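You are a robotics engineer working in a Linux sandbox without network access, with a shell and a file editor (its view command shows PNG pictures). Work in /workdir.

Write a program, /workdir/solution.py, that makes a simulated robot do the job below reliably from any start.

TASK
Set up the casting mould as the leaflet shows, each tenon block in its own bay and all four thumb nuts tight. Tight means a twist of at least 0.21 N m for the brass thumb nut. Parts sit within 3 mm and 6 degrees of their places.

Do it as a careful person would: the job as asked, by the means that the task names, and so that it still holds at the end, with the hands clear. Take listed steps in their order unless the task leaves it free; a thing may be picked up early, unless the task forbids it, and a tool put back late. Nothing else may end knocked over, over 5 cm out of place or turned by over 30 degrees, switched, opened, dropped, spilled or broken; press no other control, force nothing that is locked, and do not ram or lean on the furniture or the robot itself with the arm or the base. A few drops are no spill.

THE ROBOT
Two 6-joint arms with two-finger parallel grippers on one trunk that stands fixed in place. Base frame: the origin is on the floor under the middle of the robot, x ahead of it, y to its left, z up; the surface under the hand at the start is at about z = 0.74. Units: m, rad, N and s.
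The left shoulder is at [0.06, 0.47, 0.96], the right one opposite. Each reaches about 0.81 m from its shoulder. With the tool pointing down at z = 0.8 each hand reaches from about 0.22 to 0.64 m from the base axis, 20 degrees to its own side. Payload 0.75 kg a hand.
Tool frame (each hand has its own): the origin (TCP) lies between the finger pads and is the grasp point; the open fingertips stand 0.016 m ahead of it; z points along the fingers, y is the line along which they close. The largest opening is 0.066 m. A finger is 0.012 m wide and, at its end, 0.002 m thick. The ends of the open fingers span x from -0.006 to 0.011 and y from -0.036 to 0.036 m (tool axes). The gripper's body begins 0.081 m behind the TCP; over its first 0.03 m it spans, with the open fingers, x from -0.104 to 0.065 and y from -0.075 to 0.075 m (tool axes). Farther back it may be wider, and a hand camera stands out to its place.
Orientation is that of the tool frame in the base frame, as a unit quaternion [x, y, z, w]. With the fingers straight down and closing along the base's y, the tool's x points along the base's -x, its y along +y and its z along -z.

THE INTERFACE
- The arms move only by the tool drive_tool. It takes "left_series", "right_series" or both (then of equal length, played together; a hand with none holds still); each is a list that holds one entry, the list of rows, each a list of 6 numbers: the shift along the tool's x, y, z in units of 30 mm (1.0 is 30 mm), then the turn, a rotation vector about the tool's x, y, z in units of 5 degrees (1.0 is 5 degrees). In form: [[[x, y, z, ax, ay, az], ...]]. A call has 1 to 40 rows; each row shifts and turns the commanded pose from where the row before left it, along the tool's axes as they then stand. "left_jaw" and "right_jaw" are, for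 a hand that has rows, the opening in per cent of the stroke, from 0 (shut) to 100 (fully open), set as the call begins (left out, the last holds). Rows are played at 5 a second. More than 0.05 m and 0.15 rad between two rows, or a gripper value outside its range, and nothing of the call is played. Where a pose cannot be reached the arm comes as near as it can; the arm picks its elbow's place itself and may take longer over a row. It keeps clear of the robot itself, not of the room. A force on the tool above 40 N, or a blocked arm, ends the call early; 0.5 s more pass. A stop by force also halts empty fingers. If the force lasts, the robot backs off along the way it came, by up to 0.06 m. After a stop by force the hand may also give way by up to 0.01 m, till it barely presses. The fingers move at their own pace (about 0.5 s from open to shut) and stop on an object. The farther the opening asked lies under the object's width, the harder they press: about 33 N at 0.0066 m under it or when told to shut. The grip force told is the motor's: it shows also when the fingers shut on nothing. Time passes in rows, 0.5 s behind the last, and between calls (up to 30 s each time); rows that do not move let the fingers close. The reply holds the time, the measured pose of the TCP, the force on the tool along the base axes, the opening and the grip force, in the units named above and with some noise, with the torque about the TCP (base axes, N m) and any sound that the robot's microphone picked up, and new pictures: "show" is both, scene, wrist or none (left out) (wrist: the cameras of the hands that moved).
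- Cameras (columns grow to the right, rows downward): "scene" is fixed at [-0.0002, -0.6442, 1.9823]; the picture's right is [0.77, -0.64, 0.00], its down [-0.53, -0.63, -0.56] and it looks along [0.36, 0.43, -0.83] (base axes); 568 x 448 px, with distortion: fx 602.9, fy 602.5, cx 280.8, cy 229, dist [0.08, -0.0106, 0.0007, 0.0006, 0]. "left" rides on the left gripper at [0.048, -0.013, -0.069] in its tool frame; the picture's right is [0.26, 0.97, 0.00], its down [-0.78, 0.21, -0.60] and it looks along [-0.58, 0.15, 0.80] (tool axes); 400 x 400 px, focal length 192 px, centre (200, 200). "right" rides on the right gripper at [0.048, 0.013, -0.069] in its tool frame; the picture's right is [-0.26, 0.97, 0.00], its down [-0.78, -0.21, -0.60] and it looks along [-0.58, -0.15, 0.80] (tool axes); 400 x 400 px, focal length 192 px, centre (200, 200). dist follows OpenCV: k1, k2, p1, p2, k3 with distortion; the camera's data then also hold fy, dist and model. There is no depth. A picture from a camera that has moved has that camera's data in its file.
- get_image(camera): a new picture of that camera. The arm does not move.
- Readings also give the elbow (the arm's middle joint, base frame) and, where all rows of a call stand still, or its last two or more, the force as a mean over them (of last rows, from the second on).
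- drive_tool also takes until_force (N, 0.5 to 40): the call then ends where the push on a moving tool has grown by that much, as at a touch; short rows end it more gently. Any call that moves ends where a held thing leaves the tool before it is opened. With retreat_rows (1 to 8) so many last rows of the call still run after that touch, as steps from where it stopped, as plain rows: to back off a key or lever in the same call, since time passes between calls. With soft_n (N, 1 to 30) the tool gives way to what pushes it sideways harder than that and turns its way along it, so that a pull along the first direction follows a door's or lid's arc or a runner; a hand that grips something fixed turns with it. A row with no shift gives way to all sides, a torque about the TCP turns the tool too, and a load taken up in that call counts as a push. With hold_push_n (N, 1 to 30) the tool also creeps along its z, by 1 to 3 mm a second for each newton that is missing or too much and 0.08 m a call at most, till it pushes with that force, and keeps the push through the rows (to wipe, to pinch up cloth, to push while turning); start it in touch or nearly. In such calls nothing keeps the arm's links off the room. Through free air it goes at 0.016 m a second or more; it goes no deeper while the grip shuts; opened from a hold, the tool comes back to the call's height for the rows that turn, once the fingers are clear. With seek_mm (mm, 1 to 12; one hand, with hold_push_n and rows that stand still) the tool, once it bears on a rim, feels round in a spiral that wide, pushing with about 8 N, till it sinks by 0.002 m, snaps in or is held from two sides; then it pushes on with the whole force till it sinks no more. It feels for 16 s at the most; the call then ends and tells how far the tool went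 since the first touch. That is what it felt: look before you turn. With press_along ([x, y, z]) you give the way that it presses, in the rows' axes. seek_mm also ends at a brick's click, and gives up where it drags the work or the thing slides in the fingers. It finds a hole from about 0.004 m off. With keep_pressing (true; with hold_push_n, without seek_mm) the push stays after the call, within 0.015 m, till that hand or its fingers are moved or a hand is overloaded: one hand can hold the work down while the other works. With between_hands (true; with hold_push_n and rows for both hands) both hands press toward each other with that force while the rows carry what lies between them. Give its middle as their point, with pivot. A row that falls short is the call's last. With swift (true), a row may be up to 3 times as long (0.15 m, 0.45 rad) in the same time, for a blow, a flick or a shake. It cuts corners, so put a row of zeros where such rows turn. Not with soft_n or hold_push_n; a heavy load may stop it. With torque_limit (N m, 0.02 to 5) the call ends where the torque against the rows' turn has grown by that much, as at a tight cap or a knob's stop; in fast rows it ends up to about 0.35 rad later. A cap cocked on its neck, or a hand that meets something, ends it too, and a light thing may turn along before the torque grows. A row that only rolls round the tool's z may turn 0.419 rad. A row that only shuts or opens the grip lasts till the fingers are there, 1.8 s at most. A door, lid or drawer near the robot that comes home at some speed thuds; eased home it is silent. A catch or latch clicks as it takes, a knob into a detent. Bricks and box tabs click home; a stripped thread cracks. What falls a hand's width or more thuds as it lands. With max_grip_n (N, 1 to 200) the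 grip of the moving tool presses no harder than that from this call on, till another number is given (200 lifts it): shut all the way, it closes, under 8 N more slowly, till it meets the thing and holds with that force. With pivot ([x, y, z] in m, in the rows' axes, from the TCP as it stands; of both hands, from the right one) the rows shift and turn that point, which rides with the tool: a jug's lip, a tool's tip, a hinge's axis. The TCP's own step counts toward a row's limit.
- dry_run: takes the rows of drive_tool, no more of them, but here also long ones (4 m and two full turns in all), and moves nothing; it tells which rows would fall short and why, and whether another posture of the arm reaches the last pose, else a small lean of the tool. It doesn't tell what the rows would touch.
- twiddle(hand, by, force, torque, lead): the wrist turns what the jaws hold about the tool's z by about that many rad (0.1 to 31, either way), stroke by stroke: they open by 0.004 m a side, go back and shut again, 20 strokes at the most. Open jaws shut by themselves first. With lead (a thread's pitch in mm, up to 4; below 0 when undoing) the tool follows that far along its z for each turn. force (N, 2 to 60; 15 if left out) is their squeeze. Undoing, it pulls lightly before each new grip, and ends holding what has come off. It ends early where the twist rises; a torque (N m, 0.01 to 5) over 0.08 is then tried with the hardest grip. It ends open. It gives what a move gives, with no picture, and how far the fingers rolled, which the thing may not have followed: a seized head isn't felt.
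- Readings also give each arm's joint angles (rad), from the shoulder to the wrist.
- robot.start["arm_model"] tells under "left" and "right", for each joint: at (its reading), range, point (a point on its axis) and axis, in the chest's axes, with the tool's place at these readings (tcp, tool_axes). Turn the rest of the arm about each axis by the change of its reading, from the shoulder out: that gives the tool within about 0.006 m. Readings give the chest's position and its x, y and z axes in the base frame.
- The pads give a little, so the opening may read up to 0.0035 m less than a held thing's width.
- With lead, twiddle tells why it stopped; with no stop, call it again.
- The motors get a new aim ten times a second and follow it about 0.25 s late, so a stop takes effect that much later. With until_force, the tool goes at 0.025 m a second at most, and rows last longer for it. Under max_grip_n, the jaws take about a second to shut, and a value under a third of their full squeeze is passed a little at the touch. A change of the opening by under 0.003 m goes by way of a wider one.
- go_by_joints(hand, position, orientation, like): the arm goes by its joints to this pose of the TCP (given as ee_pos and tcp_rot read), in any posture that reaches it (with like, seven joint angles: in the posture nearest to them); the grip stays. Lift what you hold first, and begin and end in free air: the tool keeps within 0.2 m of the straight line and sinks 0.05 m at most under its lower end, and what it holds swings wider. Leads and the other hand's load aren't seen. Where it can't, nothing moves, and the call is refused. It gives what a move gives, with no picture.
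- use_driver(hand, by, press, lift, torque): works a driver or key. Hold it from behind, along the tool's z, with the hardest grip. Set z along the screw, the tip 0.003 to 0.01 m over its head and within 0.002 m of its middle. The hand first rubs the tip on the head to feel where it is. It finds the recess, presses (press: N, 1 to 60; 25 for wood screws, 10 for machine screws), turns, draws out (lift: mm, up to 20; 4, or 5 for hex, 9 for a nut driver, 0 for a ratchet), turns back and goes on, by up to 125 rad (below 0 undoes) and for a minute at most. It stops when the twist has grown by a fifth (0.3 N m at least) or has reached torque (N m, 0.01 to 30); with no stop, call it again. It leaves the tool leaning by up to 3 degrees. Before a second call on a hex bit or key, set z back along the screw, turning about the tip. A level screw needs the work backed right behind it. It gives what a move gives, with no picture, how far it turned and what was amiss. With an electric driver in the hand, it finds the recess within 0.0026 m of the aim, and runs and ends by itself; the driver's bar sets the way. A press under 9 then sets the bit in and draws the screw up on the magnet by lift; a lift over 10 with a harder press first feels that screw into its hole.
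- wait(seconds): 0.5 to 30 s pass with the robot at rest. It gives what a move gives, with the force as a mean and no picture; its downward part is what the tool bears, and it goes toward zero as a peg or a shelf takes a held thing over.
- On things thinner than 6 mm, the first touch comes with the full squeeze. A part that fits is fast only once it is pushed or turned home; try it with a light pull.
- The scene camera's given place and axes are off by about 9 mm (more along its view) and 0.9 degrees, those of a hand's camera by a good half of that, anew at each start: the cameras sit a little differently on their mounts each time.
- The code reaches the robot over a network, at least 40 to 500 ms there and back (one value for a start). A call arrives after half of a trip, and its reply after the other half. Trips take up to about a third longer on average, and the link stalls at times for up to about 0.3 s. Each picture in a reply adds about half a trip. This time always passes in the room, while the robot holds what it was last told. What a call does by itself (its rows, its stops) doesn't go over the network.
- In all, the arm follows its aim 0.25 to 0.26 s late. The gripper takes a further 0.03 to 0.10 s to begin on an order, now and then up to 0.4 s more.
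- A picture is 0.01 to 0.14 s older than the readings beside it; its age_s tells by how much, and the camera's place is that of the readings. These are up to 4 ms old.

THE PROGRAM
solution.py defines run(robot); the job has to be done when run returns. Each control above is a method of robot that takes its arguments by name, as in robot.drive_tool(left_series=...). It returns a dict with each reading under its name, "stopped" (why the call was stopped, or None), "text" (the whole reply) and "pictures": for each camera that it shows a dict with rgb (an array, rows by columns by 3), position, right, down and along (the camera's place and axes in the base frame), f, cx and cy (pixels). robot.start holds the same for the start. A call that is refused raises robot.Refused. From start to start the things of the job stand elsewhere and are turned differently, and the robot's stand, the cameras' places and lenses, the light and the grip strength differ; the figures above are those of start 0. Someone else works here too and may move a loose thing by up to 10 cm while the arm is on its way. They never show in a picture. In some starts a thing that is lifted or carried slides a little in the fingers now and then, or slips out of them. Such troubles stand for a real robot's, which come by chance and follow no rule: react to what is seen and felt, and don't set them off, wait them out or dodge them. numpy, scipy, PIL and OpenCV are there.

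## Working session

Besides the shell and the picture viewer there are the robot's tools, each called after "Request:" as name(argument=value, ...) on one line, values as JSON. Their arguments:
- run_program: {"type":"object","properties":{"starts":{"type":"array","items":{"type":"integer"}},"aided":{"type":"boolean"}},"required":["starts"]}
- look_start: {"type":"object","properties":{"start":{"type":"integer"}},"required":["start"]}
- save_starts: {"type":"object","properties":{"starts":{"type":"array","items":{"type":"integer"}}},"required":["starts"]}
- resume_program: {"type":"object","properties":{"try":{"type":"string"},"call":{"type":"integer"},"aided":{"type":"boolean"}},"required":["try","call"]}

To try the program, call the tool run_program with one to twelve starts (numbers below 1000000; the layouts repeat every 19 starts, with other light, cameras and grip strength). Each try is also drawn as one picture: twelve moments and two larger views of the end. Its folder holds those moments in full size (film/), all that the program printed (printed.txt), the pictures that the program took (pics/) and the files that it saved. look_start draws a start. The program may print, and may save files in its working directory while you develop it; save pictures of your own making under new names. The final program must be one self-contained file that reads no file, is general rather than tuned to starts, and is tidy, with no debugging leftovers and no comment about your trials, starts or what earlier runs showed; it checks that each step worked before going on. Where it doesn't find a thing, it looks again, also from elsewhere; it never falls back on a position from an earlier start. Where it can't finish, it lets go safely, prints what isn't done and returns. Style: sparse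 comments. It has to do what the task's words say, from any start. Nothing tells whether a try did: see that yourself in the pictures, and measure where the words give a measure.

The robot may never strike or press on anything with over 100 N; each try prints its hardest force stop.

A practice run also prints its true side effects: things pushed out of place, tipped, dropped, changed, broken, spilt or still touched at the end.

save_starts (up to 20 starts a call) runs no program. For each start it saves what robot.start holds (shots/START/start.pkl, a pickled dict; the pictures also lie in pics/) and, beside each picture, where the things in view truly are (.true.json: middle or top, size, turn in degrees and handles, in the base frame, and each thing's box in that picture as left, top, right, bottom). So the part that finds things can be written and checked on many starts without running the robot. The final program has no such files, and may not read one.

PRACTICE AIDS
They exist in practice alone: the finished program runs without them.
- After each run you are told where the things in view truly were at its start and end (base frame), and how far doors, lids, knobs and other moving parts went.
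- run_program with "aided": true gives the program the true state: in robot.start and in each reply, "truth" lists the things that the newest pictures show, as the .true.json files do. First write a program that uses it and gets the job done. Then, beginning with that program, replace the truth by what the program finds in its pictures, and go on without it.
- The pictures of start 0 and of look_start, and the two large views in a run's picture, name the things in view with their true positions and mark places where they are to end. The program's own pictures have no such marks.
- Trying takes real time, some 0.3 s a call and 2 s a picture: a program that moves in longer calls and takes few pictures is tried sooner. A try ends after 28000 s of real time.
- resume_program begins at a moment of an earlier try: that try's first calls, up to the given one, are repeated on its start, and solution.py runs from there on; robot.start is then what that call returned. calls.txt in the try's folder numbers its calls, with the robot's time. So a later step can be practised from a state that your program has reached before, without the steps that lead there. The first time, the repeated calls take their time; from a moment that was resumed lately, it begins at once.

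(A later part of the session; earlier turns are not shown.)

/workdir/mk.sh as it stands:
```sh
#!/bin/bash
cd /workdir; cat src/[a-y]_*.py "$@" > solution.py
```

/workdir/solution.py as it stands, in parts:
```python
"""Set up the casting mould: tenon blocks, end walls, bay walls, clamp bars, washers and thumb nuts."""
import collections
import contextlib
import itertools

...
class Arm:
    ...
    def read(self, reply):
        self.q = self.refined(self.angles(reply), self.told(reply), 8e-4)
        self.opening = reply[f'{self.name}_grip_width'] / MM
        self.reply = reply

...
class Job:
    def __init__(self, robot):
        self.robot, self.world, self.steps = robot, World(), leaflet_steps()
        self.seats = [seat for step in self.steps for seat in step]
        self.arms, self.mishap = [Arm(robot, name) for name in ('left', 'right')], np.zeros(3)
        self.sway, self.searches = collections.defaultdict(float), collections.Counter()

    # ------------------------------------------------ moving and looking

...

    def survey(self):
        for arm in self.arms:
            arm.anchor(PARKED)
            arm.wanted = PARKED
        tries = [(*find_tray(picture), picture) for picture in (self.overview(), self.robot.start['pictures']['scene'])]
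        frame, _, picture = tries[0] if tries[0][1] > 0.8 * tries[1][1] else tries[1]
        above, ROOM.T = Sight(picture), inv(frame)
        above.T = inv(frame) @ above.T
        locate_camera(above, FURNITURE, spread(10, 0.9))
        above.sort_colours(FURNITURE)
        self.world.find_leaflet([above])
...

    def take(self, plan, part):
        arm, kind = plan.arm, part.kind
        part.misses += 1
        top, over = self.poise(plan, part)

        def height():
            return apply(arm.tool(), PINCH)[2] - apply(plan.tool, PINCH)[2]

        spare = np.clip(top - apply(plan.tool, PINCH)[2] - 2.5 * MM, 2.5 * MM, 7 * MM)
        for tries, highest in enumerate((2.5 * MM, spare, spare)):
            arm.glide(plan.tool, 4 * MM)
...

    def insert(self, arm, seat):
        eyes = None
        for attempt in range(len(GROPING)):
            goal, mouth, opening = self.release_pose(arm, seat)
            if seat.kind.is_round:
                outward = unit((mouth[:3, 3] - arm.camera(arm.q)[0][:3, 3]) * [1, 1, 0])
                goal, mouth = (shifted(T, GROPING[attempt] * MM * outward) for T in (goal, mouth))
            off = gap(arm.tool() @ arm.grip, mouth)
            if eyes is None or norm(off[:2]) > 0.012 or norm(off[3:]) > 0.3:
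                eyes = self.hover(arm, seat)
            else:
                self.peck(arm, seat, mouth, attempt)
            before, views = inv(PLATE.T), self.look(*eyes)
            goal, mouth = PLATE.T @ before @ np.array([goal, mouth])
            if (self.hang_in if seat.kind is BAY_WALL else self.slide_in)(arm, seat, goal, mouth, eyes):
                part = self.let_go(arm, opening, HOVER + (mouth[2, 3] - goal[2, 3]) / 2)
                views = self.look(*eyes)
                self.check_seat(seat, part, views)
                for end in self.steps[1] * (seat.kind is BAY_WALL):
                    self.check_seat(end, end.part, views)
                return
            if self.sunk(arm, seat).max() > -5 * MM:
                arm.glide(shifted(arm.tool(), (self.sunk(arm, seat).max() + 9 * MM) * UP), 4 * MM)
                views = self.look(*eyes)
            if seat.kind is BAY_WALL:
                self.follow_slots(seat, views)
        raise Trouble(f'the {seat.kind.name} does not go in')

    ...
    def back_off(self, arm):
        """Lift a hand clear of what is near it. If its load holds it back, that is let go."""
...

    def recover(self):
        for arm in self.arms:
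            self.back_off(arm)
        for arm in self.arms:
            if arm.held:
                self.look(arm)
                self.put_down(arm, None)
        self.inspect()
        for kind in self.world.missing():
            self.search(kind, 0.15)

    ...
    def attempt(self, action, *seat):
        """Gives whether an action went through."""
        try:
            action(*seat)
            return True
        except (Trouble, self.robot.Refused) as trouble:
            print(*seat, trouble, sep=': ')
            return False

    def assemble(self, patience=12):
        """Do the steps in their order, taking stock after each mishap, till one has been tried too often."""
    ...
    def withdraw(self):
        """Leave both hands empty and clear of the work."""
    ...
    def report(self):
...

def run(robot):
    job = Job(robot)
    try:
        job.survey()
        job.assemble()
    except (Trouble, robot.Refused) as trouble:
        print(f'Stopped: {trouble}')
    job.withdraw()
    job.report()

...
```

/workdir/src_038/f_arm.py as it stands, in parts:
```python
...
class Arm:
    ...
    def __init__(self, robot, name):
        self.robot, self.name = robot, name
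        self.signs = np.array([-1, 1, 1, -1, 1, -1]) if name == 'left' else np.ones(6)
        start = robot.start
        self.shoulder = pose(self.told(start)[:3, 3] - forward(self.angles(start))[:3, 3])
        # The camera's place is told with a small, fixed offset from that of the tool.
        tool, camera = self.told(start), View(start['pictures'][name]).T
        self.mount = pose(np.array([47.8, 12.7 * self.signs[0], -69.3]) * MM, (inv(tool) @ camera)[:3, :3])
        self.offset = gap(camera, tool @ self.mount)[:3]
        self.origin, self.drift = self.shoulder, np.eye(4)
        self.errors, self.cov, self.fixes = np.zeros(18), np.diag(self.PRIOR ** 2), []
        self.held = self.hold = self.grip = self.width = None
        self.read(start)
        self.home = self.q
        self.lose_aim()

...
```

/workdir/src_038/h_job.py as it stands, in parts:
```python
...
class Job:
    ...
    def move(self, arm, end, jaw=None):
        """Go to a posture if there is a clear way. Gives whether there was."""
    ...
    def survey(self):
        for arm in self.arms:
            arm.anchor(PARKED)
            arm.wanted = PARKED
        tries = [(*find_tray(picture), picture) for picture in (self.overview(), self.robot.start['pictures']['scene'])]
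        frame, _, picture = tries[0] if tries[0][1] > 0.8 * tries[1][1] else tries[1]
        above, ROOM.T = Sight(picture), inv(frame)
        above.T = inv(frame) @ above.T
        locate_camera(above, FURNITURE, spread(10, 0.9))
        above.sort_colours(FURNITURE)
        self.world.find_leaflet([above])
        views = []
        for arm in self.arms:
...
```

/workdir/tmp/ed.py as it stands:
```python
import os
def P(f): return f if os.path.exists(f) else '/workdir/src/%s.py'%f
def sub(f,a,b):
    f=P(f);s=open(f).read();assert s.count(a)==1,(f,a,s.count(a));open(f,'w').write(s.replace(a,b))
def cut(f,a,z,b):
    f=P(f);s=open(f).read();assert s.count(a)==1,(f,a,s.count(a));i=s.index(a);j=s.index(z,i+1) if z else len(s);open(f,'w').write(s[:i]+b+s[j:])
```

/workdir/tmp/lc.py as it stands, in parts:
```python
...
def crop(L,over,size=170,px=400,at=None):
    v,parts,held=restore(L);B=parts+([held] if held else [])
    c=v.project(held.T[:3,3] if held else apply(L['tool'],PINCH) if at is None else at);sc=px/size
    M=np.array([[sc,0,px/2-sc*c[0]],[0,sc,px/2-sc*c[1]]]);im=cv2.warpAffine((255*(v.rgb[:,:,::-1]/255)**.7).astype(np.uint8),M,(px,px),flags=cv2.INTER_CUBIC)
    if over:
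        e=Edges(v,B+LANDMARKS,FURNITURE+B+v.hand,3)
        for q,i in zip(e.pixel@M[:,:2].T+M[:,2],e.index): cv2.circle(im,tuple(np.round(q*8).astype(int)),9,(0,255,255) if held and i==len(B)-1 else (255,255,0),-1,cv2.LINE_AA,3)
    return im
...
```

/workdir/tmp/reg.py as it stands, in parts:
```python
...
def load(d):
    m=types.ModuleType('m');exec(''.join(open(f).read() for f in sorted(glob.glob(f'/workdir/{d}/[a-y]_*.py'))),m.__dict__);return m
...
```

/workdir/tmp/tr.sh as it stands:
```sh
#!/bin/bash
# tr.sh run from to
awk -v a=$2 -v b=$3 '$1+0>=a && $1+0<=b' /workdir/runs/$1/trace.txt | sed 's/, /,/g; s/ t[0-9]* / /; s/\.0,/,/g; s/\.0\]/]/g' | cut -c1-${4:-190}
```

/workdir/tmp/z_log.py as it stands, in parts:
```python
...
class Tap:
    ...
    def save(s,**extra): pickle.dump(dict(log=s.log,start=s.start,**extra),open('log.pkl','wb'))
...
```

```bash
cd /workdir; python3 -c "
from PIL import Image
im=Image.open('runs/036_start59/film.png');print(im.size);im.crop((0,600,1280,1000)).save('tmp/o.png')"; ls runs/038_start45 runs/038_start45/film | head -40; export OPENBLAS_NUM_THREADS=1; python3 tmp/tw2.py $(cd runs; ls -d 038_*) | cut -c1-330
```

```text
(1280, 1000)
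runs/038_start45:
calls.txt
film
film.png
log.pkl
pics
printed.txt
snaps.pkl
solution.py
trace.txt

runs/038_start45/film:
00_0s.png
01_73s.png
02_132s.png
03_262s.png
04_405s.png
05_692s.png
06_861s.png
07_1183s.png
08_1457s.png
09_1996s.png
10_2331s.png
11_2690s.png
===== 038_start45
96, 42 L /52 arc75 g23 idle [0.05, 0.04] -2(?/0) 4(?/0) -6(?/0) -3(?/0) 16(?/0) -3(?/0) -8(?/0) -6(?/0) 6(?/0) -8(?/0) 1(?/0) -2(?/0) -8(?/0) -2(?/0) 38(?/0) 48(?/0) 18(?/-1)
96, -42 R /56 arc45 g23 idle [0.11, 0.17, 0.15] 8(?/0) 1(?/0) 2(?/0) 2(?/0) 5(?/0) 6(?/0) 2(?/0) 10(?/0) 19(?/0) 26(?/0) 17(?/0) 27(?/0) 21(?/0) 23(?/0) 27(?/0) -22(?/0) 16(?/0)
-96, 42 L /0 arc180 g23 idle [0.04, 0.01, -0.01] 4(?/0) 3(?/0) 3(?/0) -5(?/0) 1(?/0) 5(?/0) 7(?/0) 9(?/0) 11(?/-0) 19(?/0) 23(?/0) 24(?/-0) 30(?/0) -5(?/0) 17(?/0) 28(?/0) 27(?/0)
96, 42 L /52 arc75 g23 idle [-0.01, 0.0] 30(?/0) 2(?/0) 2(?/0) 6(?/0) 16(?/0) 0(?/0) 6(?/0) 8(?/0) 14(?/0) 6(?/-0) 16(?/0) 2(?/0) 8(?/0) 11(?/0) 38(?/0) 34(?/-0)
-96, -42 R /28 arc150 g23 idle [-0.05, -0.03] 6(31/0) 3(38/0) 3(40/0) 5(38/0) 6(36/0) 7(27/0) 17(30/0) 23(28/0) 35(27/0) 29(1/0) 25(1/0) 19(3/0) 14(0/0) 9(1/0) 21(0/0) 34(0/0)
96, -42 R /52 arc45 g23 idle [0.14, 0.15, 0.16] 22(?/0) 23(?/0) 28(?/0) 29(?/0) 33(?/0) 26(?/0) 25(?/0) 24(?/0) 19(?/0) 16(?/0) 16(?/0) 14(?/0) 6(?/0) 23(?/2) 4(?/0) 5(?/0) 23(?/0)
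===== 038_start47
96, 42 L /48 arc60 g28 idle [0.05, 0.05] 1(?/0) 0(?/0) 6(?/0) 2(?/0) 5(?/0) 2(?/0) 7(?/0) 6(?/0) 11(?/0) 14(?/0) 36(?/-0) 19(?/0) 22(?/0) 25(?/-0) 23(?/0) 24(?/0) 29(?/0) 24(?/0) 11(?/0) 33(?/0)
96, -42 R /52 arc45 g28 idle [0.21, 0.12] 1(?/0) 2(?/0) 4(?/0) 2(?/0) 4(?/0) 5(?/0) 6(?/0) -3(?/0) 44(?/0) 37(?/0) 38(?/0)
-96, 42 L /4 arc180 g28 idle [0.03, -0.0, -0.02] 22(?/1) 30(?/0) 30(?/0) 31(?/0) 37(?/0)
96, 42 L /48 arc60 g28 idle [0.02, 0.08] 29(?/0) 37(?/0) 34(?/0)
-96, -42 R /20 arc150 g28 idle [-0.01, 0.02] 4(37/0) 2(39/0) 2(37/0) 0(37/0) 2(39/0) 2(39/0) 6(36/0) 6(30/0) 10(29/0) 18(29/0) 28(28/0) 32(21/0) 32(1/0) 36(1/0)
96, -42 R /52 arc45 g28 idle [0.13, 0.24] 26(?/0) 34(?/0) 38(?/0) 18(?/0) 5(?/0) -28(?/0) 10(?/0) -4(?/1) 1(?/0) 2(?/0) 5(?/0) 5(?/0) 5(?/0) 2(?/0) -2(?/0) -5(?/0) 15(?/0)
===== 038_start49
96, 42 L /48 arc60 g33 idle [0.12, 0.11, 0.08, -0.04] 5(?/0) 25(?/0) 31(?/0) 34(?/0)
96, -42 R /52 arc45 g33 idle [0.12, 0.17, 0.12, 0.07] 1(37/0) 3(38/0) -1(37/0) 4(35/0) 9(29/0) -2(35/0) -0(38/0) 7(38/0) 43(28/0)
-96, 42 L /0 arc180 g33 idle [0.01, -0.0] 18(?/0) 16(?/0) 12(?/0) 18(?/0) 26(?/0) 46(?/0) 48(?/0) 46(?/0)
-96, -42 R /20 arc150 g33 idle [-0.02, -0.02] 8(38/0) 7(38/0) 12(37/0) 13(36/0) 12(37/0) 19(36/0) 23(36/0) 26(32/0) 29(29/0) 42(28/0) 18(4/0) 20(0/0) 22(0/0) 14(0/0)
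===== 038_start52
96, 42 L /48 arc60 g22 idle [0.03, 0.06] 4(?/0) 6(?/0) 4(?/0) 1(?/0) 3(?/0) 6(?/0) 24(?/0) 24(?/0) 24(?/0) 6(?/0) 6(?/0) 6(?/0) 10(?/0) 8(?/0) 8(?/0) 28(?/0) 46(?/0)
96, -42 R /52 arc45 g22 idle [0.16, 0.12] -6(?/0) 2(?/0) -3(?/0) 0(?/0) 4(?/0) -2(?/0) 1(?/0) 0(?/0) 9(?/0) 20(?/0) 3(?/0) 1(?/0) 2(?/0) 0(?/0) 1(?/0) 0(?/0) 5(?/0) 14(?/0) 13(?/0)
-96, 42 L /4 arc180 g22 idle [-0.01, 0.01, 0.0, 0.03] 13(?/0) 2(?/0) 4(?/0) 6(?/0) 13(?/0) 20(?/0) 16(?/0) 22(?/0) 25(?/0) 26(?/0) 26(?/0) 22(?/0)
-96, -42 R /20 arc150 g22 idle [-0.01, 0.01, 0.01, -0.04] 5(38/0) 4(34/0) 14(37/0) 15(38/0) 10(38/0) 10(32/0) 17(29/0) 22(30/0) 24(29/0) 29(31/0) 29(28/0) 13(12/0) 16(0/0) 16(0/0) 13(0/0) 13(0/0) 15(0/0)
===== 038_start53
96, 42 L /28 arc135 g33 idle [-0.05, -0.02] 2(?/0) 5(?/0) -0(?/0) 5(?/0) 1(?/0) 5(?/0) 8(?/0) 29(?/0) 52(?/0) 57(?/0) 55(?/-0)
96, -42 L /40 arc105 g33 idle [0.0, -0.04] 2(?/0) 3(?/0) -1(?/0) 3(?/0) 12(?/0) 35(?/0) 9(?/0) 6(?/-0)
-96, 42 L /0 arc180 g33 idle [0.13, 0.08, 0.04, -0.03, 0.1, 0.07, 0.06, -0.08] 5(?/0) 5(?/0) 14(?/0) 20(?/0) 13(?/0) 14(?/0) 25(?/0) 19(?/0) 47(?/0) 46(?/0) 40(?/0)
-96, -42 L /0 arc180 g33 idle [-0.05, 0.02, 0.23, -0.0, 0.06] 1(38/0) 10(37/0) 6(37/0) 9(32/0) 19(30/0) 9(29/0) 18(30/0) 20(29/0) 52(23/0) 60(0/0) 45(0/0)
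===== 038_start56
96, 42 L /48 arc60 g29 idle [0.06, -0.03, 0.02, 0.03] 9(?/-1) 9(?/0) 5(?/0) 8(?/0) 6(?/0) 20(?/0) 22(?/-0) 32(?/0)
96, -42 R /52 arc45 g29 idle [0.18, 0.16] 2(33/0) -3(33/0) -6(36/0) 0(40/0) -1(39/0) 3(32/0) -11(34/0) -1(36/0) 8(35/0) 30(9/0) 37(2/0) 33(1/0)
-96, 42 L /4 arc180 g29 idle [0.03, -0.04] 8(?/0) 16(?/0) 16(?/0) 16(?/0) 26(?/0) 29(?/0) 34(?/0)
-96, -42 R /24 arc150 g29 idle [-0.02, 0.0] 2(37/0) 4(38/0) 1(36/0) 0(37/0) 8(36/0) 11(37/0) 17(37/0) 31(30/0)
===== 038_start58
96, 42 L /48 arc105 g21 idle [-0.01, -0.0] 2(?/0) -5(?/0) -2(?/0) -2(?/0) 16(?/0) 16(?/0) 18(?/0) 18(?/0) 15(?/0) 11(?/0) 8(?/0) 3(?/0) 8(?/0) 6(?/0) 20(?/0) 40(?/0) 52(?/0)
96, -42 R /48 arc75 g21 idle [0.01, 0.0] 2(?/0) -6(?/0) 6(?/0) 2(?/0) 2(?/0) 26(?/0) 28(?/0) 22(?/0) 30(?/0) 28(?/0) 24(?/0) 26(?/0) 20(?/0) 24(?/0) 20(?/0) 42(?/0) 42(?/0)
-96, 42 L /0 arc180 g21 idle [-0.01, -0.01] 11(?/0) 11(?/0) 15(?/0) 19(?/0) 19(?/0) 21(?/0) 24(?/0) 29(?/0) 27(?/0) 35(?/0) 32(?/0) 22(?/0) 32(?/0)
-96, -42 R /4 arc180 g21 idle [-0.01, 0.01, 0.02, 0.05] 5(37/0) 1(38/0) 2(36/0) 8(31/0) 9(30/0) 7(30/0) 12(29/0) 19(30/0) 18(30/0) 16(30/0) 25(28/0) 23(30/0) 27(25/0) 23(0/0) 24(0/0) 29(0/0) 29(0/0) 16(0/0) 6(0/0) 13(0/0)
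===== 038_start60
96, 42 L /40 arc90 g28 idle [-0.03, 0.0] -4(39/0) 2(38/0) 2(33/0) 0(37/0) 16(35/0) 34(12/0) 16(3/0) 10(1/0) 6(0/0) 8(1/0) 10(1/0) -1(0/0) 2(1/0) 2(0/0) 26(0/0) 46(2/0) 50(0/0)
96, -42 R /48 arc90 g28 idle [0.03, 0.04] 8(?/0) 5(?/0) 2(?/0) 0(?/0) 2(?/0) 2(?/0) 8(?/0) 20(?/0) -1(?/0) 6(?/0) 8(?/0) -2(?/0) 4(?/0) -4(?/0) 40(?/0) 57(?/0) 45(?/0)
-96, 42 L /0 arc180 g28 idle [0.04, 0.0, -0.04] 16(?/0) 14(?/0) 14(?/0) 12(?/0) 17(?/0) 22(?/0) 20(?/0) 28(?/0) 23(?/0) 33(?/0) 37(?/0) 45(?/0)
-96, -42 R /0 arc180 g28 idle [-0.03, 0.01, 0.06] 3(?/0) 6(?/0) 12(?/0) 15(?/0) 16(?/0) 16(?/0) 18(?/0) 15(?/0) 20(?/0) 19(?/0) 30(?/0) 31(?/0) 36(?/0)
===== 038_start63
96, 42 L /48 arc120 g33 idle [-0.04, 0.06, -0.01, -0.03] 1(?/0) -4(?/0) 1(?/0) -0(?/0) 4(?/0) 18(?/0) 29(?/0) 24(?/0) 26(?/0) 28(?/0) 20(?/-0) 30(?/0)
96, -42 L /48 arc68 g33 idle [-0.04, -0.03] 6(?/0) 4(?/0) 8(?/0) 34(?/0) 12(?/0)
-96, 42 L /0 arc180 g33 idle [0.03, 0.01, 0.03] 5(37/1) 8(37/0) 12(37/0) 18(36/0) 12(37/0) 23(36/0) 25(34/0) 25(30/0) 37(30/0) 33(29/0) 37(29/0)
-96, -42 L /0 arc180 g33 idle [0.01, -0.02] 10(?/0) 12(?/0) 16(?/0) 24(?/0) 24(?/0) 24(?/0) 32(?/0) 29(?/0) 22(?/0) 22(?/0) 20(?/0) 22(?/0) 24(?/0) 22(?/0) 30(?/0) 44(?/0)
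===== 038_start65
96, 42 L /40 arc90 g33 idle [0.03, 0.0, -0.02, 0.03] 3(?/1) 2(?/-1) -2(?/0) 5(?/0) 17(?/0) 25(?/0) 25(?/0) 25(?/0) 21(?/0) 20(?/0) 9(?/0) 9(?/0) 8(?/0) 13(?/0) 48(?/0)
96, -42 R /44 arc75 g33 idle [0.01, -0.03] 2(38/0) -0(40/0) 4(36/0) -1(37/0) 4(38/0) 6(39/0) 14(37/0) 51(24/0) 48(1/0) 45(1/0)
-96, 42 L /0 arc180 g33 idle [0.02, -0.01] 14(?/0) 16(?/0) 14(?/0) -4(?/0) 18(?/-0) 22(?/1) 34(?/0) 22(?/0) 40(?/0)
96, 42 L /40 arc90 g33 idle [0.02, -0.01, 0.04, -0.02] 1(0/0) 4(0/0) 7(0/0) 0(0/0) 5(0/0) 4(0/0) 4(0/0) 4(0/0) 4(0/0) 7(0/0) 9(0/0) 7(0/0) 3(0/0) 33(0/0)
-96, -42 R /0 arc180 g33 idle [0.01, 0.03, 0.03, -0.04] 8(38/0) 10(37/0) 11(33/0) 19(37/0) 13(37/0) 14(37/0) 21(36/0) 20(30/0) 26(29/0) 28(29/0) 34(30/0) 42(29/0) 17(5/0) 18(0/0) 21(0/-1) 24(0/0) 39(0/0)
===== 038_start67
96, 42 L /40 arc105 g33 idle [0.02, -0.02, 0.06, 0.01] 4(?/0) -1(?/0) 1(?/0) 6(?/0) 1(?/0) 14(?/0)
96, -42 L /44 arc60 g33 idle [0.01, 0.06] 6(?/0) 4(?/0) -1(?/0) 2(?/0) 5(?/0) 16(?/0) 36(?/0) 38(?/0) 44(?/0)
-96, 42 L /0 arc180 g33 idle [0.02, 0.03] 14(?/0) 10(?/0) 16(?/0) 16(?/0) 18(?/0) 22(?/0) 25(?/0) 36(?/0) 8(?/0) 10(?/0)
-96, -42 L /4 arc180 g33 idle [0.09, 0.04] 2(36/0) 4(37/0) 6(37/0) 12(36/0) 26(34/0) 30(17/0)
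96, -42 L /44 arc60 g33 idle [0.04, 0.05] 44(?/0) 46(?/0) 46(?/0)
===== 038_start69
96, 42 L /40 arc120 g24 idle [-0.06, -0.05] -2(?/0) 2(?/0) 6(?/0) 14(?/-0) 30(?/0) 20(?/0) 38(?/0) 34(?/0) 30(?/0)
96, -42 L /44 arc75 g24 idle [-0.06, -0.01] -1(?/0) 2(?/0) 4(?/0) 2(?/0) 8(?/0) 38(?/0) 34(?/0) 36(?/0)
-96, 42 L /0 arc180 g24 idle [-0.01, 0.06] 2(?/0) 1(?/0) 1(?/0) 4(?/0) 5(?/0) 8(?/0) 30(?/0) 32(?/0) 32(?/0)
96, 42 L /40 arc120 g24 idle [-0.07, -0.06] 32(?/0) 20(?/0) 8(?/0)
-96, -42 L /0 arc180 g24 idle [0.08, 0.11] -2(38/0) -1(37/0) 2(30/0) 8(30/0) 10(29/0) 10(30/0) 16(29/0) 18(15/0) 16(0/0) 22(-0/0) 20(0/0) 16(0/0) 11(0/0) 16(0/0) 36(0/0) 8(-0/0) 6(0/0)
```

View /workdir/tmp/o.png

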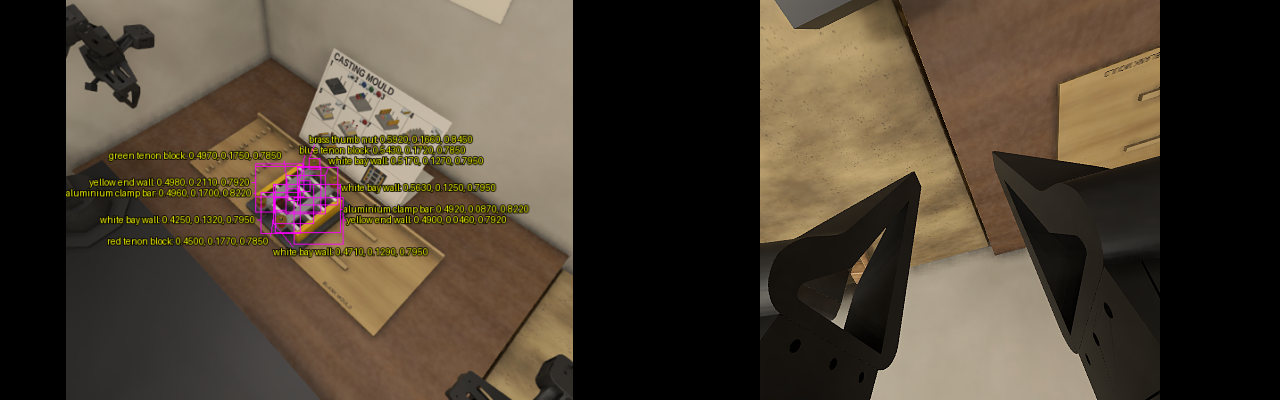

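```bash
cd /workdir/tmp; cat > e_t3.py <<'EOF'
from ed import *
sub('h_job','''        for arm in self.arms:
            with contextlib.suppress(Trouble, self.robot.Refused):
                self.move(arm, arm.home)
''','')
sub('f_arm','''        self.home = self.q
''','')
EOF
python3 e_t3.py; cd ..; for a in "038_start52 466 482" "038_start60 370 388" "036_start68 524 538" "036_start73 484 498" "036_start74 474 506" "036_start74 790 802"; do echo "== $a"; tmp/tr.sh $a 170; done
```

```text
== 038_start52 466 482
467  look#114 cam [0.53,0.46] dr [0.2,0.1] pl [-0.4,0.4,-0.1]
467  SEATED clamp bar at (0,-42) mm on the plate [0.6,0.61][0.59,0.6] 
467 SNAP washer at (96,42) mm on the plate
467 plan washer [-239,-198,-7] tilt0 left c2.1 lean45 [-0,0,3] direct
470  look#116 cam [0.51] dr [0.2] pl [-0.4,0.4,-0.1]
470  confirm True fit0.71 [-0.3,-0.4,0.2][0,-0,0]
473  land [1.5,1.1]
476 TROUBLE the left arm stopped in row 1 (left hand): FORCE 40 N (the readings are from aft
476 recover
480  look#117 cam [0.55] dr [0.1] pl [-0.4,-0.3,0.1]
== 038_start60 370 388
370  land [1.6,0.3]
374  look#106 cam [0.72] dr [0.2] pl [0.2,-0.1,-0.1] held[0.6,0.6,0.64][1.06,1.06,1.1] [-1,0.1,0.7][-0.1,0.4,0.1] at [-132.4,-174.5,44.1] w20.4
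374  taken [-0.4,0.1,-0.7][53.8,0.5,44.8]
374 insert washer at (96,42) mm on the plate
376  watch 2 [-71,186,246]
378  look#107 cam [0.63,0.56] dr [0.1,0.3] pl [0.2,-0,-0.1] held[0.57,0.57,0.57][0.7,0.71,0.71] [0.7,0,-1.1][-0.1,0,0.1] at [95.5,39.8,126.6] w20.4
378   sunk [-22.1,-22.1,-22.1,-22.1]
381  land [2.5,2.2,0.8]
382 TROUBLE the right arm stopped in row 13 (right hand): FORCE 40 N (the readings are from 
382   peck 1 [-0.9,-1.4,-3.1][0.5,-0.4,-0.1]
384  look#109 cam [0.64,0.59] dr [0.5,0.3] pl [-0.1,-0.3,-0.2] held[0.6,0.59,0.59][0.77,0.77,0.77] [-0.2,-0.1,0.3][0,-0,-0] at [96,40.3,101.3] w20.4
384   sunk [3.3,3.3,3.2,3.2]
387  look#111 cam [0.61,0.59] dr [0.3,0.3] pl [-0.1,-0.3,-0.2] held[0.57,0.58,0.58][0.68,0.69,0.69] [0.1,0.1,-0.3][0,0.1,-0] at [100,44.5,107.5] w20.4
== 036_start68 524 538
524  look#128 cam [0.55,0.48] dr [1.4,0.1] pl [-0.2,-0.8,0.1] held[0.56,0.56,0.57][0.56,0.56,0.57] [-0,-0.1,-0][0,-0.2,-0] at [99.1,51.5,112.8] w20.7
525  land [1]
526   peck 2 [1.4,2.7,-0.7][-0.8,-1.1,-0]
528  look#130 cam [0.57,0.49] dr [1.4,0.2] pl [-0.1,-0.8,0] held[0.57,0.57,0.57][0.64,0.65,0.65] [0.2,-0,-0.3][0,0.2,-0] at [96.8,44.2,104.2] w20.7
528   sunk [0.4,0.5,0.2,0.3]
531  look#132 cam [0.56,0.48] dr [1.2,0.1] pl [-0.2,-0.6,-0] held[0.56,0.57,0.57][0.58,0.59,0.59] [0.2,-0.1,-0.4][-0.1,-0.6,0.1] at [96.9,48.7,110.6] w20.7
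533  land [2.6,1.1]
534 TROUBLE the left arm stopped in row 9 (left hand): FORCE 40 N (the readings are from aft
534   peck 3 [-2.1,1.1,-6.5][-0.4,-0.2,-0.2]
536  look#134 cam [0.56,0.49] dr [1.1,0.1] pl [-0.2,-0.6,0.1] held[0.52,0.53,0.54][0.65,0.66,0.67] [0.3,-0,-0.5][-0,1.5,0] at [95.5,41.9,98.8] w20.7
536   sunk [5.6,5.6,5.8,5.8]
== 036_start73 484 498
486  look#125 cam [0.53,0.54] dr [0.1,0.2] pl [-0.2,0.6,0.3]
486  SEATED clamp bar at (0,-42) mm on the plate [0.62,0.64][0.63,0.65] 
486 SNAP washer at (96,42) mm on the plate
486 plan washer [-216,-68,-7] tilt0 left c0.8 lean30 [-0,-0,3] direct
490  look#127 cam [0] dr [0] pl [-0.2,0.6,0.3]
490  confirm True fit0.67 [0.5,0.2,-0.5][0,-0,-0]
492  land [0.6]
494 TROUBLE the left arm stopped in row 1 (left hand): FORCE 40 N (the readings are from aft
494 recover
498  look#128 cam [0.53] dr [0.1] pl [-0.4,-0,0.3]
== 036_start74 474 506
474  look#112 cam [0.46] dr [0.6] pl [0.3,-0.7,-0.2] held[0.73,0.74,0.75][1.2,1.2,1.21] [-0.8,0.2,0.3][0,0.3,-0] at [-184.9,-36.7,32.7] w20.9
474  taken [-0.5,0.2,1.1][40.3,0.1,57.3]
474 insert washer at (96,42) mm on the plate
477  watch 2 [76,-178,198]
479  look#113 cam [0.57,0.5] dr [0.8,0.2] pl [0,-1,0] held[0.55,0.57,0.58][0.54,0.57,0.57] [0.9,-0.2,-1.3][0,2.2,-0] at [93.7,44.3,124.3] w20.9
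479   sunk [-20,-19.9,-19.6,-19.5]
482  land [3,2.7,1.8]
483 TROUBLE the left arm stopped in row 14 (left hand): FORCE 40 N (the readings are from af
483   peck 1 [-0.7,1,-4.7][-0.6,-0.6,0.2]
485  look#115 cam [0.57,0.49] dr [0.4,0.2] pl [-0.1,-0.7,-0] held[0.58,0.59,0.58][0.69,0.69,0.69] [0.3,-0.1,-0.5][0.1,0.1,-0] at [95.8,41.9,100.9] w20.9
485   sunk [3.6,3.6,3.5,3.5]
488  look#117 cam [0.55,0.49] dr [0.3,0.2] pl [-0,-0.7,0] held[0.58,0.58,0.58][0.62,0.62,0.62] [-0.2,0.1,0.4][0,-0.1,-0] at [99.2,39.6,106] w20.9
491  look#119 cam [0.55,0.49] dr [0.5,0.2] pl [-0,-1.1,-0] held[0.59,0.59,0.59][0.59,0.59,0.59] [-0.3,0.1,0.3][-0,-0,0] at [101.6,37.3,127] w20.9
493  land [7.2,1.1]
494   peck 2 [0.4,1.3,-2][-1,-1,0.2]
496  look#121 cam [0.55,0.48] dr [1,0.1] pl [0,-0.8,0] held[0.59,0.59,0.59][0.67,0.67,0.67] [0.2,-0,-0.3][-0,0,0] at [96.2,42.2,103] w20.9
496   sunk [1.6,1.7,1.4,1.5]
499  look#123 cam [0.56,0.48] dr [0.7,0.1] pl [-0,-1,0.1] held[0.59,0.59,0.59][0.59,0.59,0.59] [0,-0.1,-0.1][-0,-0,0] at [97.5,48.4,113.2] w20.9
501  land [2.3,1.2]
502 TROUBLE the left arm stopped in row 16 (left hand): FORCE 40 N (the readings are from af
502   peck 3 [-1.9,1.2,-3.8][-0.2,-0.7,0.2]
504  look#125 cam [0.58,0.49] dr [0.5,0.1] pl [-0.8,-0.8,0] held[0.6,0.6,0.6][0.72,0.72,0.72] [0.1,0,-0.1][0,0.1,-0] at [95.2,41.6,100.7] w20.9
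504   sunk [3.9,3.9,3.8,3.8]
== 036_start74 790 802
792  watch 2 [71,179,199]
794  look#206 cam [0.54,0.54] dr [0.2,0.1] pl [3.9,2.2,1.1] held[0.43,0.52,0.52][0.42,0.5,0.5] [-0.1,0.1,-0.1][0.1,-1.9,-0.1] at [102.5,-40.7,124.7] w29.1
794   sunk [-16.6,-16.6,-16.9,-16.9]
797  land [3.5,2.8,1.6]
798 TROUBLE the right arm stopped in row 13 (right hand): FORCE 40 N (the readings are from 
798   peck 1 [-2.3,-1.2,-4.4][-0,-0.4,0.3]
800  look#208 cam [0.59,0.58] dr [0.1,0.1] pl [3.9,2.2,1.1] held[0.42,0.39,0.4][0.41,0.39,0.4] [0.1,0.1,0][-0.1,0.5,0.1] at [97.7,-38.9,103.6] w29.1
800   sunk [4.3,4.4,4.4,4.4]
```

```bash
cd /workdir; export OPENBLAS_NUM_THREADS=1; python3 - <<'EOF'
import pickle,numpy as np
for run,a,b,n in (('038_start52',470,481,'left'),('036_start73',490,498,'left')):
    L=pickle.load(open(f'runs/{run}/log.pkl','rb'))['log'];print(run)
    for k in range(a,b):
        name,kw,r=L[k-1][:3]
        if n+'_ee_pos' in r: print(k,name,{x:(len(v[0]) if isinstance(v,list) and name=='drive_tool' else v) for x,v in kw.items() if name=='drive_tool'},np.round(r[n+'_ee_pos'],4),r[n+'_wrist_force'],r[n+'_grip_width'],np.round(r[n+'_joint angles'],2),str(r['stopped'])[:150])
EOF
```

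```text
038_start52
471 drive_tool {'left_series': 1, 'left_jaw': 60.6060606060606} [ 0.3051 -0.1697  0.7946] [-5.4, 9.9, 4.5] 0.0394 [ 1.13  1.01  0.    1.01  0.63  0.48 -0.96] None
472 drive_tool {'left_series': 6} [ 0.3042 -0.1699  0.7641] [-7.8, 15.6, 6.9] 0.0394 [ 1.13  1.07  0.    1.    0.69  0.44 -1.02] None
473 drive_tool {'left_series': 6} [ 0.3046 -0.1683  0.7656] [-8.0, 15.2, 7.2] 0.0394 [ 1.13  1.06  0.    1.    0.67  0.45 -1.  ] None
474 drive_tool {'left_series': 4} [ 0.3056 -0.1692  0.7549] [-7.4, 16.8, 9.3] 0.0394 [ 1.13  1.09  0.    0.99  0.7   0.43 -1.04] None
475 drive_tool {'left_series': 1} [ 0.3058 -0.1697  0.7547] [-4.7, 9.0, 8.4] 0.0394 [ 1.13  1.09  0.    0.99  0.72  0.43 -1.05] None
476 drive_tool {'left_series': 3, 'left_jaw': 0.0} [ 0.3026 -0.1714  0.7544] [-1.7, 2.1, 0.7] 0.026 [ 1.13  1.09  0.    0.99  0.72  0.43 -1.04] stopped in row 1 (left hand): the force on the tool passed its limit at 40 N (the readings are from after the stop); the commanded pose is now the mea
477 drive_tool {'left_series': 4} [ 0.3049 -0.1748  0.7871] [10.1, -19.2, -10.3] 0.026 [ 1.13  1.03  0.    1.    0.67  0.45 -1.  ] None
478 go_by_joints {} [ 0.3044 -0.1756  0.7883] [1.0, -2.4, -4.4] 0.026 [ 1.13  1.03  0.    1.    0.68  0.45 -1.  ] None
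479 drive_tool {'left_series': 13, 'left_jaw': 100.0} [0.5095 0.0742 0.9101] [6.6, -4.7, -6.7] 0.0659 [ 0.69  0.72  0.    1.    0.1   1.12 -0.42] None
036_start73
491 drive_tool {'left_series': 1, 'left_jaw': 60.6060606060606} [ 0.2783 -0.0422  0.7998] [-6.4, 10.8, 3.5] 0.0396 [ 1.02  0.74  0.    1.42  0.61  0.77 -1.44] None
492 drive_tool {'left_series': 6} [ 0.2802 -0.044   0.7687] [-5.6, 10.7, 5.4] 0.0396 [ 1.02  0.81  0.    1.41  0.64  0.72 -1.48] None
493 drive_tool {'left_series': 4} [ 0.2801 -0.045   0.7577] [-6.2, 11.5, 7.8] 0.0401 [ 1.03  0.83  0.    1.4   0.65  0.7  -1.5 ] None
494 drive_tool {'left_series': 3, 'left_jaw': 0.0} [ 0.2785 -0.0462  0.7574] [3.6, -6.5, -0.2] 0.03 [ 1.03  0.84  0.    1.4   0.65  0.71 -1.5 ] stopped in row 1 (left hand): the force on the tool passed its limit at 40 N (the readings are from after the stop); the commanded pose is now the mea
495 drive_tool {'left_series': 4} [ 0.2803 -0.0474  0.7841] [2.6, -4.2, -8.9] 0.03 [ 1.03  0.78  0.    1.4   0.62  0.75 -1.46] None
496 go_by_joints {} [ 0.2815 -0.0501  0.7872] [-1.1, 3.3, -4.4] 0.03 [ 1.03  0.78  0.    1.38  0.61  0.75 -1.45] None
497 drive_tool {'left_series': 15, 'left_jaw': 100.0} [0.4655 0.1041 0.9348] [-10.8, 9.7, -2.7] 0.0659 [ 0.67  0.5   0.    1.31  0.22  1.05 -0.78] None
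```

```bash
cd /workdir/tmp; cat > e_t4.py <<'EOF'
from ed import *
open(P('i_run'),'w').write('''

def run(robot):
    job = Job(robot)
    if any(job.attempt(job.survey) for _ in range(3)):
        job.assemble()
    job.withdraw()
    job.report()
''')
sub('h_job','''        self.sway, self.searches = collections.defaultdict(float), collections.Counter()
''','''        self.sway, self.searches = collections.defaultdict(float), collections.Counter()
        self.setbacks = (Trouble, robot.Refused, np.linalg.LinAlgError)
''')
sub('h_job','''        except (Trouble, self.robot.Refused) as trouble:''','''        except self.setbacks as trouble:''')
sub('h_job','''            with contextlib.suppress(Trouble, self.robot.Refused):
                self.back_off(arm)''','''            with contextlib.suppress(*self.setbacks):
                self.back_off(arm)''')
sub('h_job','''    def survey(self):
''','''    def survey(self):
        """Find the tray, calibrate both arms on it, and find the leaflet and the parts."""
''')
sub('h_job','''    def take(self, plan, part):
''','''    def take(self, plan, part):
        """Get the fingers down round a part, close them, lift it and look how it is held."""
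''')
sub('h_job','''    def insert(self, arm, seat):
''','''    def insert(self, arm, seat):
        """Work the held part into its seat, let go once it is seen to be in, and check it again."""
''')
sub('h_job','''    def recover(self):
''','''    def recover(self):
        """After a mishap: free the hands, put their loads down, check the mould and look for what is lost."""
''')
sub('a_base','''"""Set up the casting mould: tenon blocks, end walls, bay walls, clamp bars, washers and thumb nuts."""''',
'''"""Set up the casting mould: tenon blocks, end walls, bay walls, clamp bars, washers and thumb nuts.

Models of the tray, the plate and the parts are fitted to the pictures. The tray and the plate also show how far each
hand truly is from its readings. Each part is looked at before it is taken, in the fingers, and in its seat."""''')
EOF
python3 e_t4.py; cd ..; ./mk.sh; python3 -c "import solution"; awk 'length>120' solution.py; wc solution.py; grep -n "#" solution.py | cut -c1-170; tail -75 solution.py; python3 - <<'EOF'
import re
s=open('/workdir/solution.py').read()
print(len(re.findall(r'\n\n\n\n',s)), [m.start() for m in re.finditer(r'[^\n]\n\n?(def|class) ',s)], re.findall(r'.*\n\n?# -----.*',s))
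EOF
```

```text
  2723  18094 139916 solution.py
22:# ---------------------------------------------------------------- poses
90:# ---------------------------------------------------------------- solids
246:# ---------------------------------------------------------------- fitting models to pictures
516:# ---------------------------------------------------------------- the mould and its parts
517:# The working frame has its origin on the tray under the middle of the base plate as it first lies, with its axes.
521:# Heights of a nut's middle where it rests on the start of the thread, and where it bears on its washer.
692:# The hand behind its fingers: rail, camera, camera housing and wrist, each with its spans in x, y, z and a pitch (mm).
738:# ---------------------------------------------------------------- finding things
763:        # The plies on the blue block's sides blur to grey, which stands out from wood only.
1186:# ---------------------------------------------------------------- the arms
1277:        # The camera's place is told with a small, fixed offset from that of the tool.
1508:# ---------------------------------------------------------------- planning
1510:# The wall on the left and the plate that carries the arms, in the base frame.
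1995:# ---------------------------------------------------------------- the job
1997:# Targets of the first looks, for the left hand: x, y and distance in mm; swing, tilt and roll in degrees.
2002:# For entering corner first, along and across a part: how far it dips and how far short it lands (mm).
2005:# How far a round part is moved along the line of sight, on which it is seen worst, from one attempt to the next (mm).
2062:    # ------------------------------------------------ moving and looking
2202:    # ------------------------------------------------ taking and putting down
2353:    # ------------------------------------------------ fitting
2498:    # ------------------------------------------------ turning the nuts
2597:    # ------------------------------------------------ putting things right
                break
            try:
                arm.glide(shifted(arm.tool(), 0.022 * UP), 6 * MM)
            except Trouble:
                if arm.held and arm.opening > arm.width - 5:
                    self.let_go(arm, arm.width + 8)
                raise

    def recover(self):
        """After a mishap: free the hands, put their loads down, check the mould and look for what is lost."""
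        for arm in self.arms:
            self.back_off(arm)
        for arm in self.arms:
            if arm.held:
                self.look(arm)
                self.put_down(arm, None)
        self.inspect()
        for kind in self.world.missing():
            self.search(kind, 0.15)

    def to_do(self):
        """What is left to do, in order, as pairs of an action and a seat."""
        tasks, nuts = [], self.steps[-1]
        for seat in self.seats:
            tasks += [(self.fill, seat)] * (not seat.part) + [(self.run_down, seat)] * (seat in nuts and not seat.stage)
        return tasks + [(self.tighten, seat) for seat in nuts if seat.stage < 2]

    def attempt(self, action, *seat):
        """Gives whether an action went through."""
        try:
            action(*seat)
            return True
        except self.setbacks as trouble:
            print(*seat, trouble, sep=': ')
            return False

    def assemble(self, patience=12):
        """Do the steps in their order, taking stock after each mishap, till one has been tried too often."""
        tries = collections.Counter()
        while self.to_do():
            task = self.to_do()[0]
            tries[task] += 1
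            if tries[task] > patience:
                return
            if not self.attempt(*task):
                self.mishap = min((arm.tool()[:3, 3] for arm in self.arms), key=lambda place: place[2])
                if not any(self.attempt(self.recover) for _ in range(6)):
                    return

    def withdraw(self):
        """Leave both hands empty and clear of the work."""
        for arm in self.arms * 2:
            with contextlib.suppress(*self.setbacks):
                self.back_off(arm)
                if arm.held:
                    self.put_down(arm, None)
                self.move(arm, PARKED)

    def report(self):
        for seat in self.seats:
            if not seat.part:
                print(f'Not done: the {seat} is not in place.')
            elif seat.kind is NUT and seat.stage < 2:
                print(f'Not done: the {seat} is not tight.')
            elif seat.kind is NUT:
                sign = f'{seat.twist:.2f} N m were read' if seat.twist >= TIGHT else 'the full grip turns it no more'
                print(f'The {seat} is tight: {sign}.')


def run(robot):
    job = Job(robot)
    if any(job.attempt(job.survey) for _ in range(3)):
        job.assemble()
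    job.withdraw()
    job.report()
1 [724, 35333] ['\n\n# ---------------------------------------------------------------- poses', '\n\n# ---------------------------------------------------------------- solids', '\n\n# ---------------------------------------------------------------- fitting models to pictures', '\n\n# ---------------------------------------------------------------- the mould and its parts', '\n\n# ---------------------------------------------------------------- finding things', '\n\n# ---------------------------------------------------------------- the arms', '        return view\n\n# ---------------------------------------------------------------- planning', '        return poses_of(self.seat.T[:3, 3] + 4 * MM * UP - attitudes @ PINCH, attitudes)\n\n# ---------------------------------------------------------------- the job']
```

```bash
cd /workdir; cat > mk.sh <<'EOF'
#!/bin/bash
cd /workdir; python3 - "$@" <<'PY'
import glob,sys
open('solution.py','w').write('\n\n\n'.join(open(f).read().strip('\n') for f in sorted(glob.glob('src/[a-y]_*.py'))+sys.argv[1:])+'\n')
PY
EOF
./mk.sh; python3 -c "import solution"; python3 - <<'EOF'
import re
s=open('/workdir/solution.py').read()
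print(len(re.findall(r'\n\n\n\n',s)), re.findall(r'.*[^\n]\n\n?(?:def|class) .*',s), re.findall(r'[^\n]\n\n?# -----.*',s), 'open(' in s, 'truth' in s)
EOF
head -22 solution.py; rm -rf src_039; cp -r src src_039; md5sum solution.py
```

```text
0 ['# ---------------------------------------------------------------- poses\n\ndef rot_x(a):', '# ---------------------------------------------------------------- finding things\n\nclass Sight(View):'] [] False False
"""Set up the casting mould: tenon blocks, end walls, bay walls, clamp bars, washers and thumb nuts.

Models of the tray, the plate and the parts are fitted to the pictures. The tray and the plate also show how far each
hand truly is from its readings. Each part is looked at before it is taken, in the fingers, and in its seat."""
import collections
import contextlib
import itertools

import cv2
import numpy as np
from scipy.linalg import block_diag
from scipy.spatial import ConvexHull
from scipy.spatial.transform import Rotation

MM = 1e-3
DEG = np.pi / 180
UP = np.array([0.0, 0.0, 1.0])
norm = np.linalg.norm
RANDOM = np.random.default_rng(0)


# ---------------------------------------------------------------- poses
aca87b60cb3d9bb218a5e23adeb0dfbc  solution.py
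```

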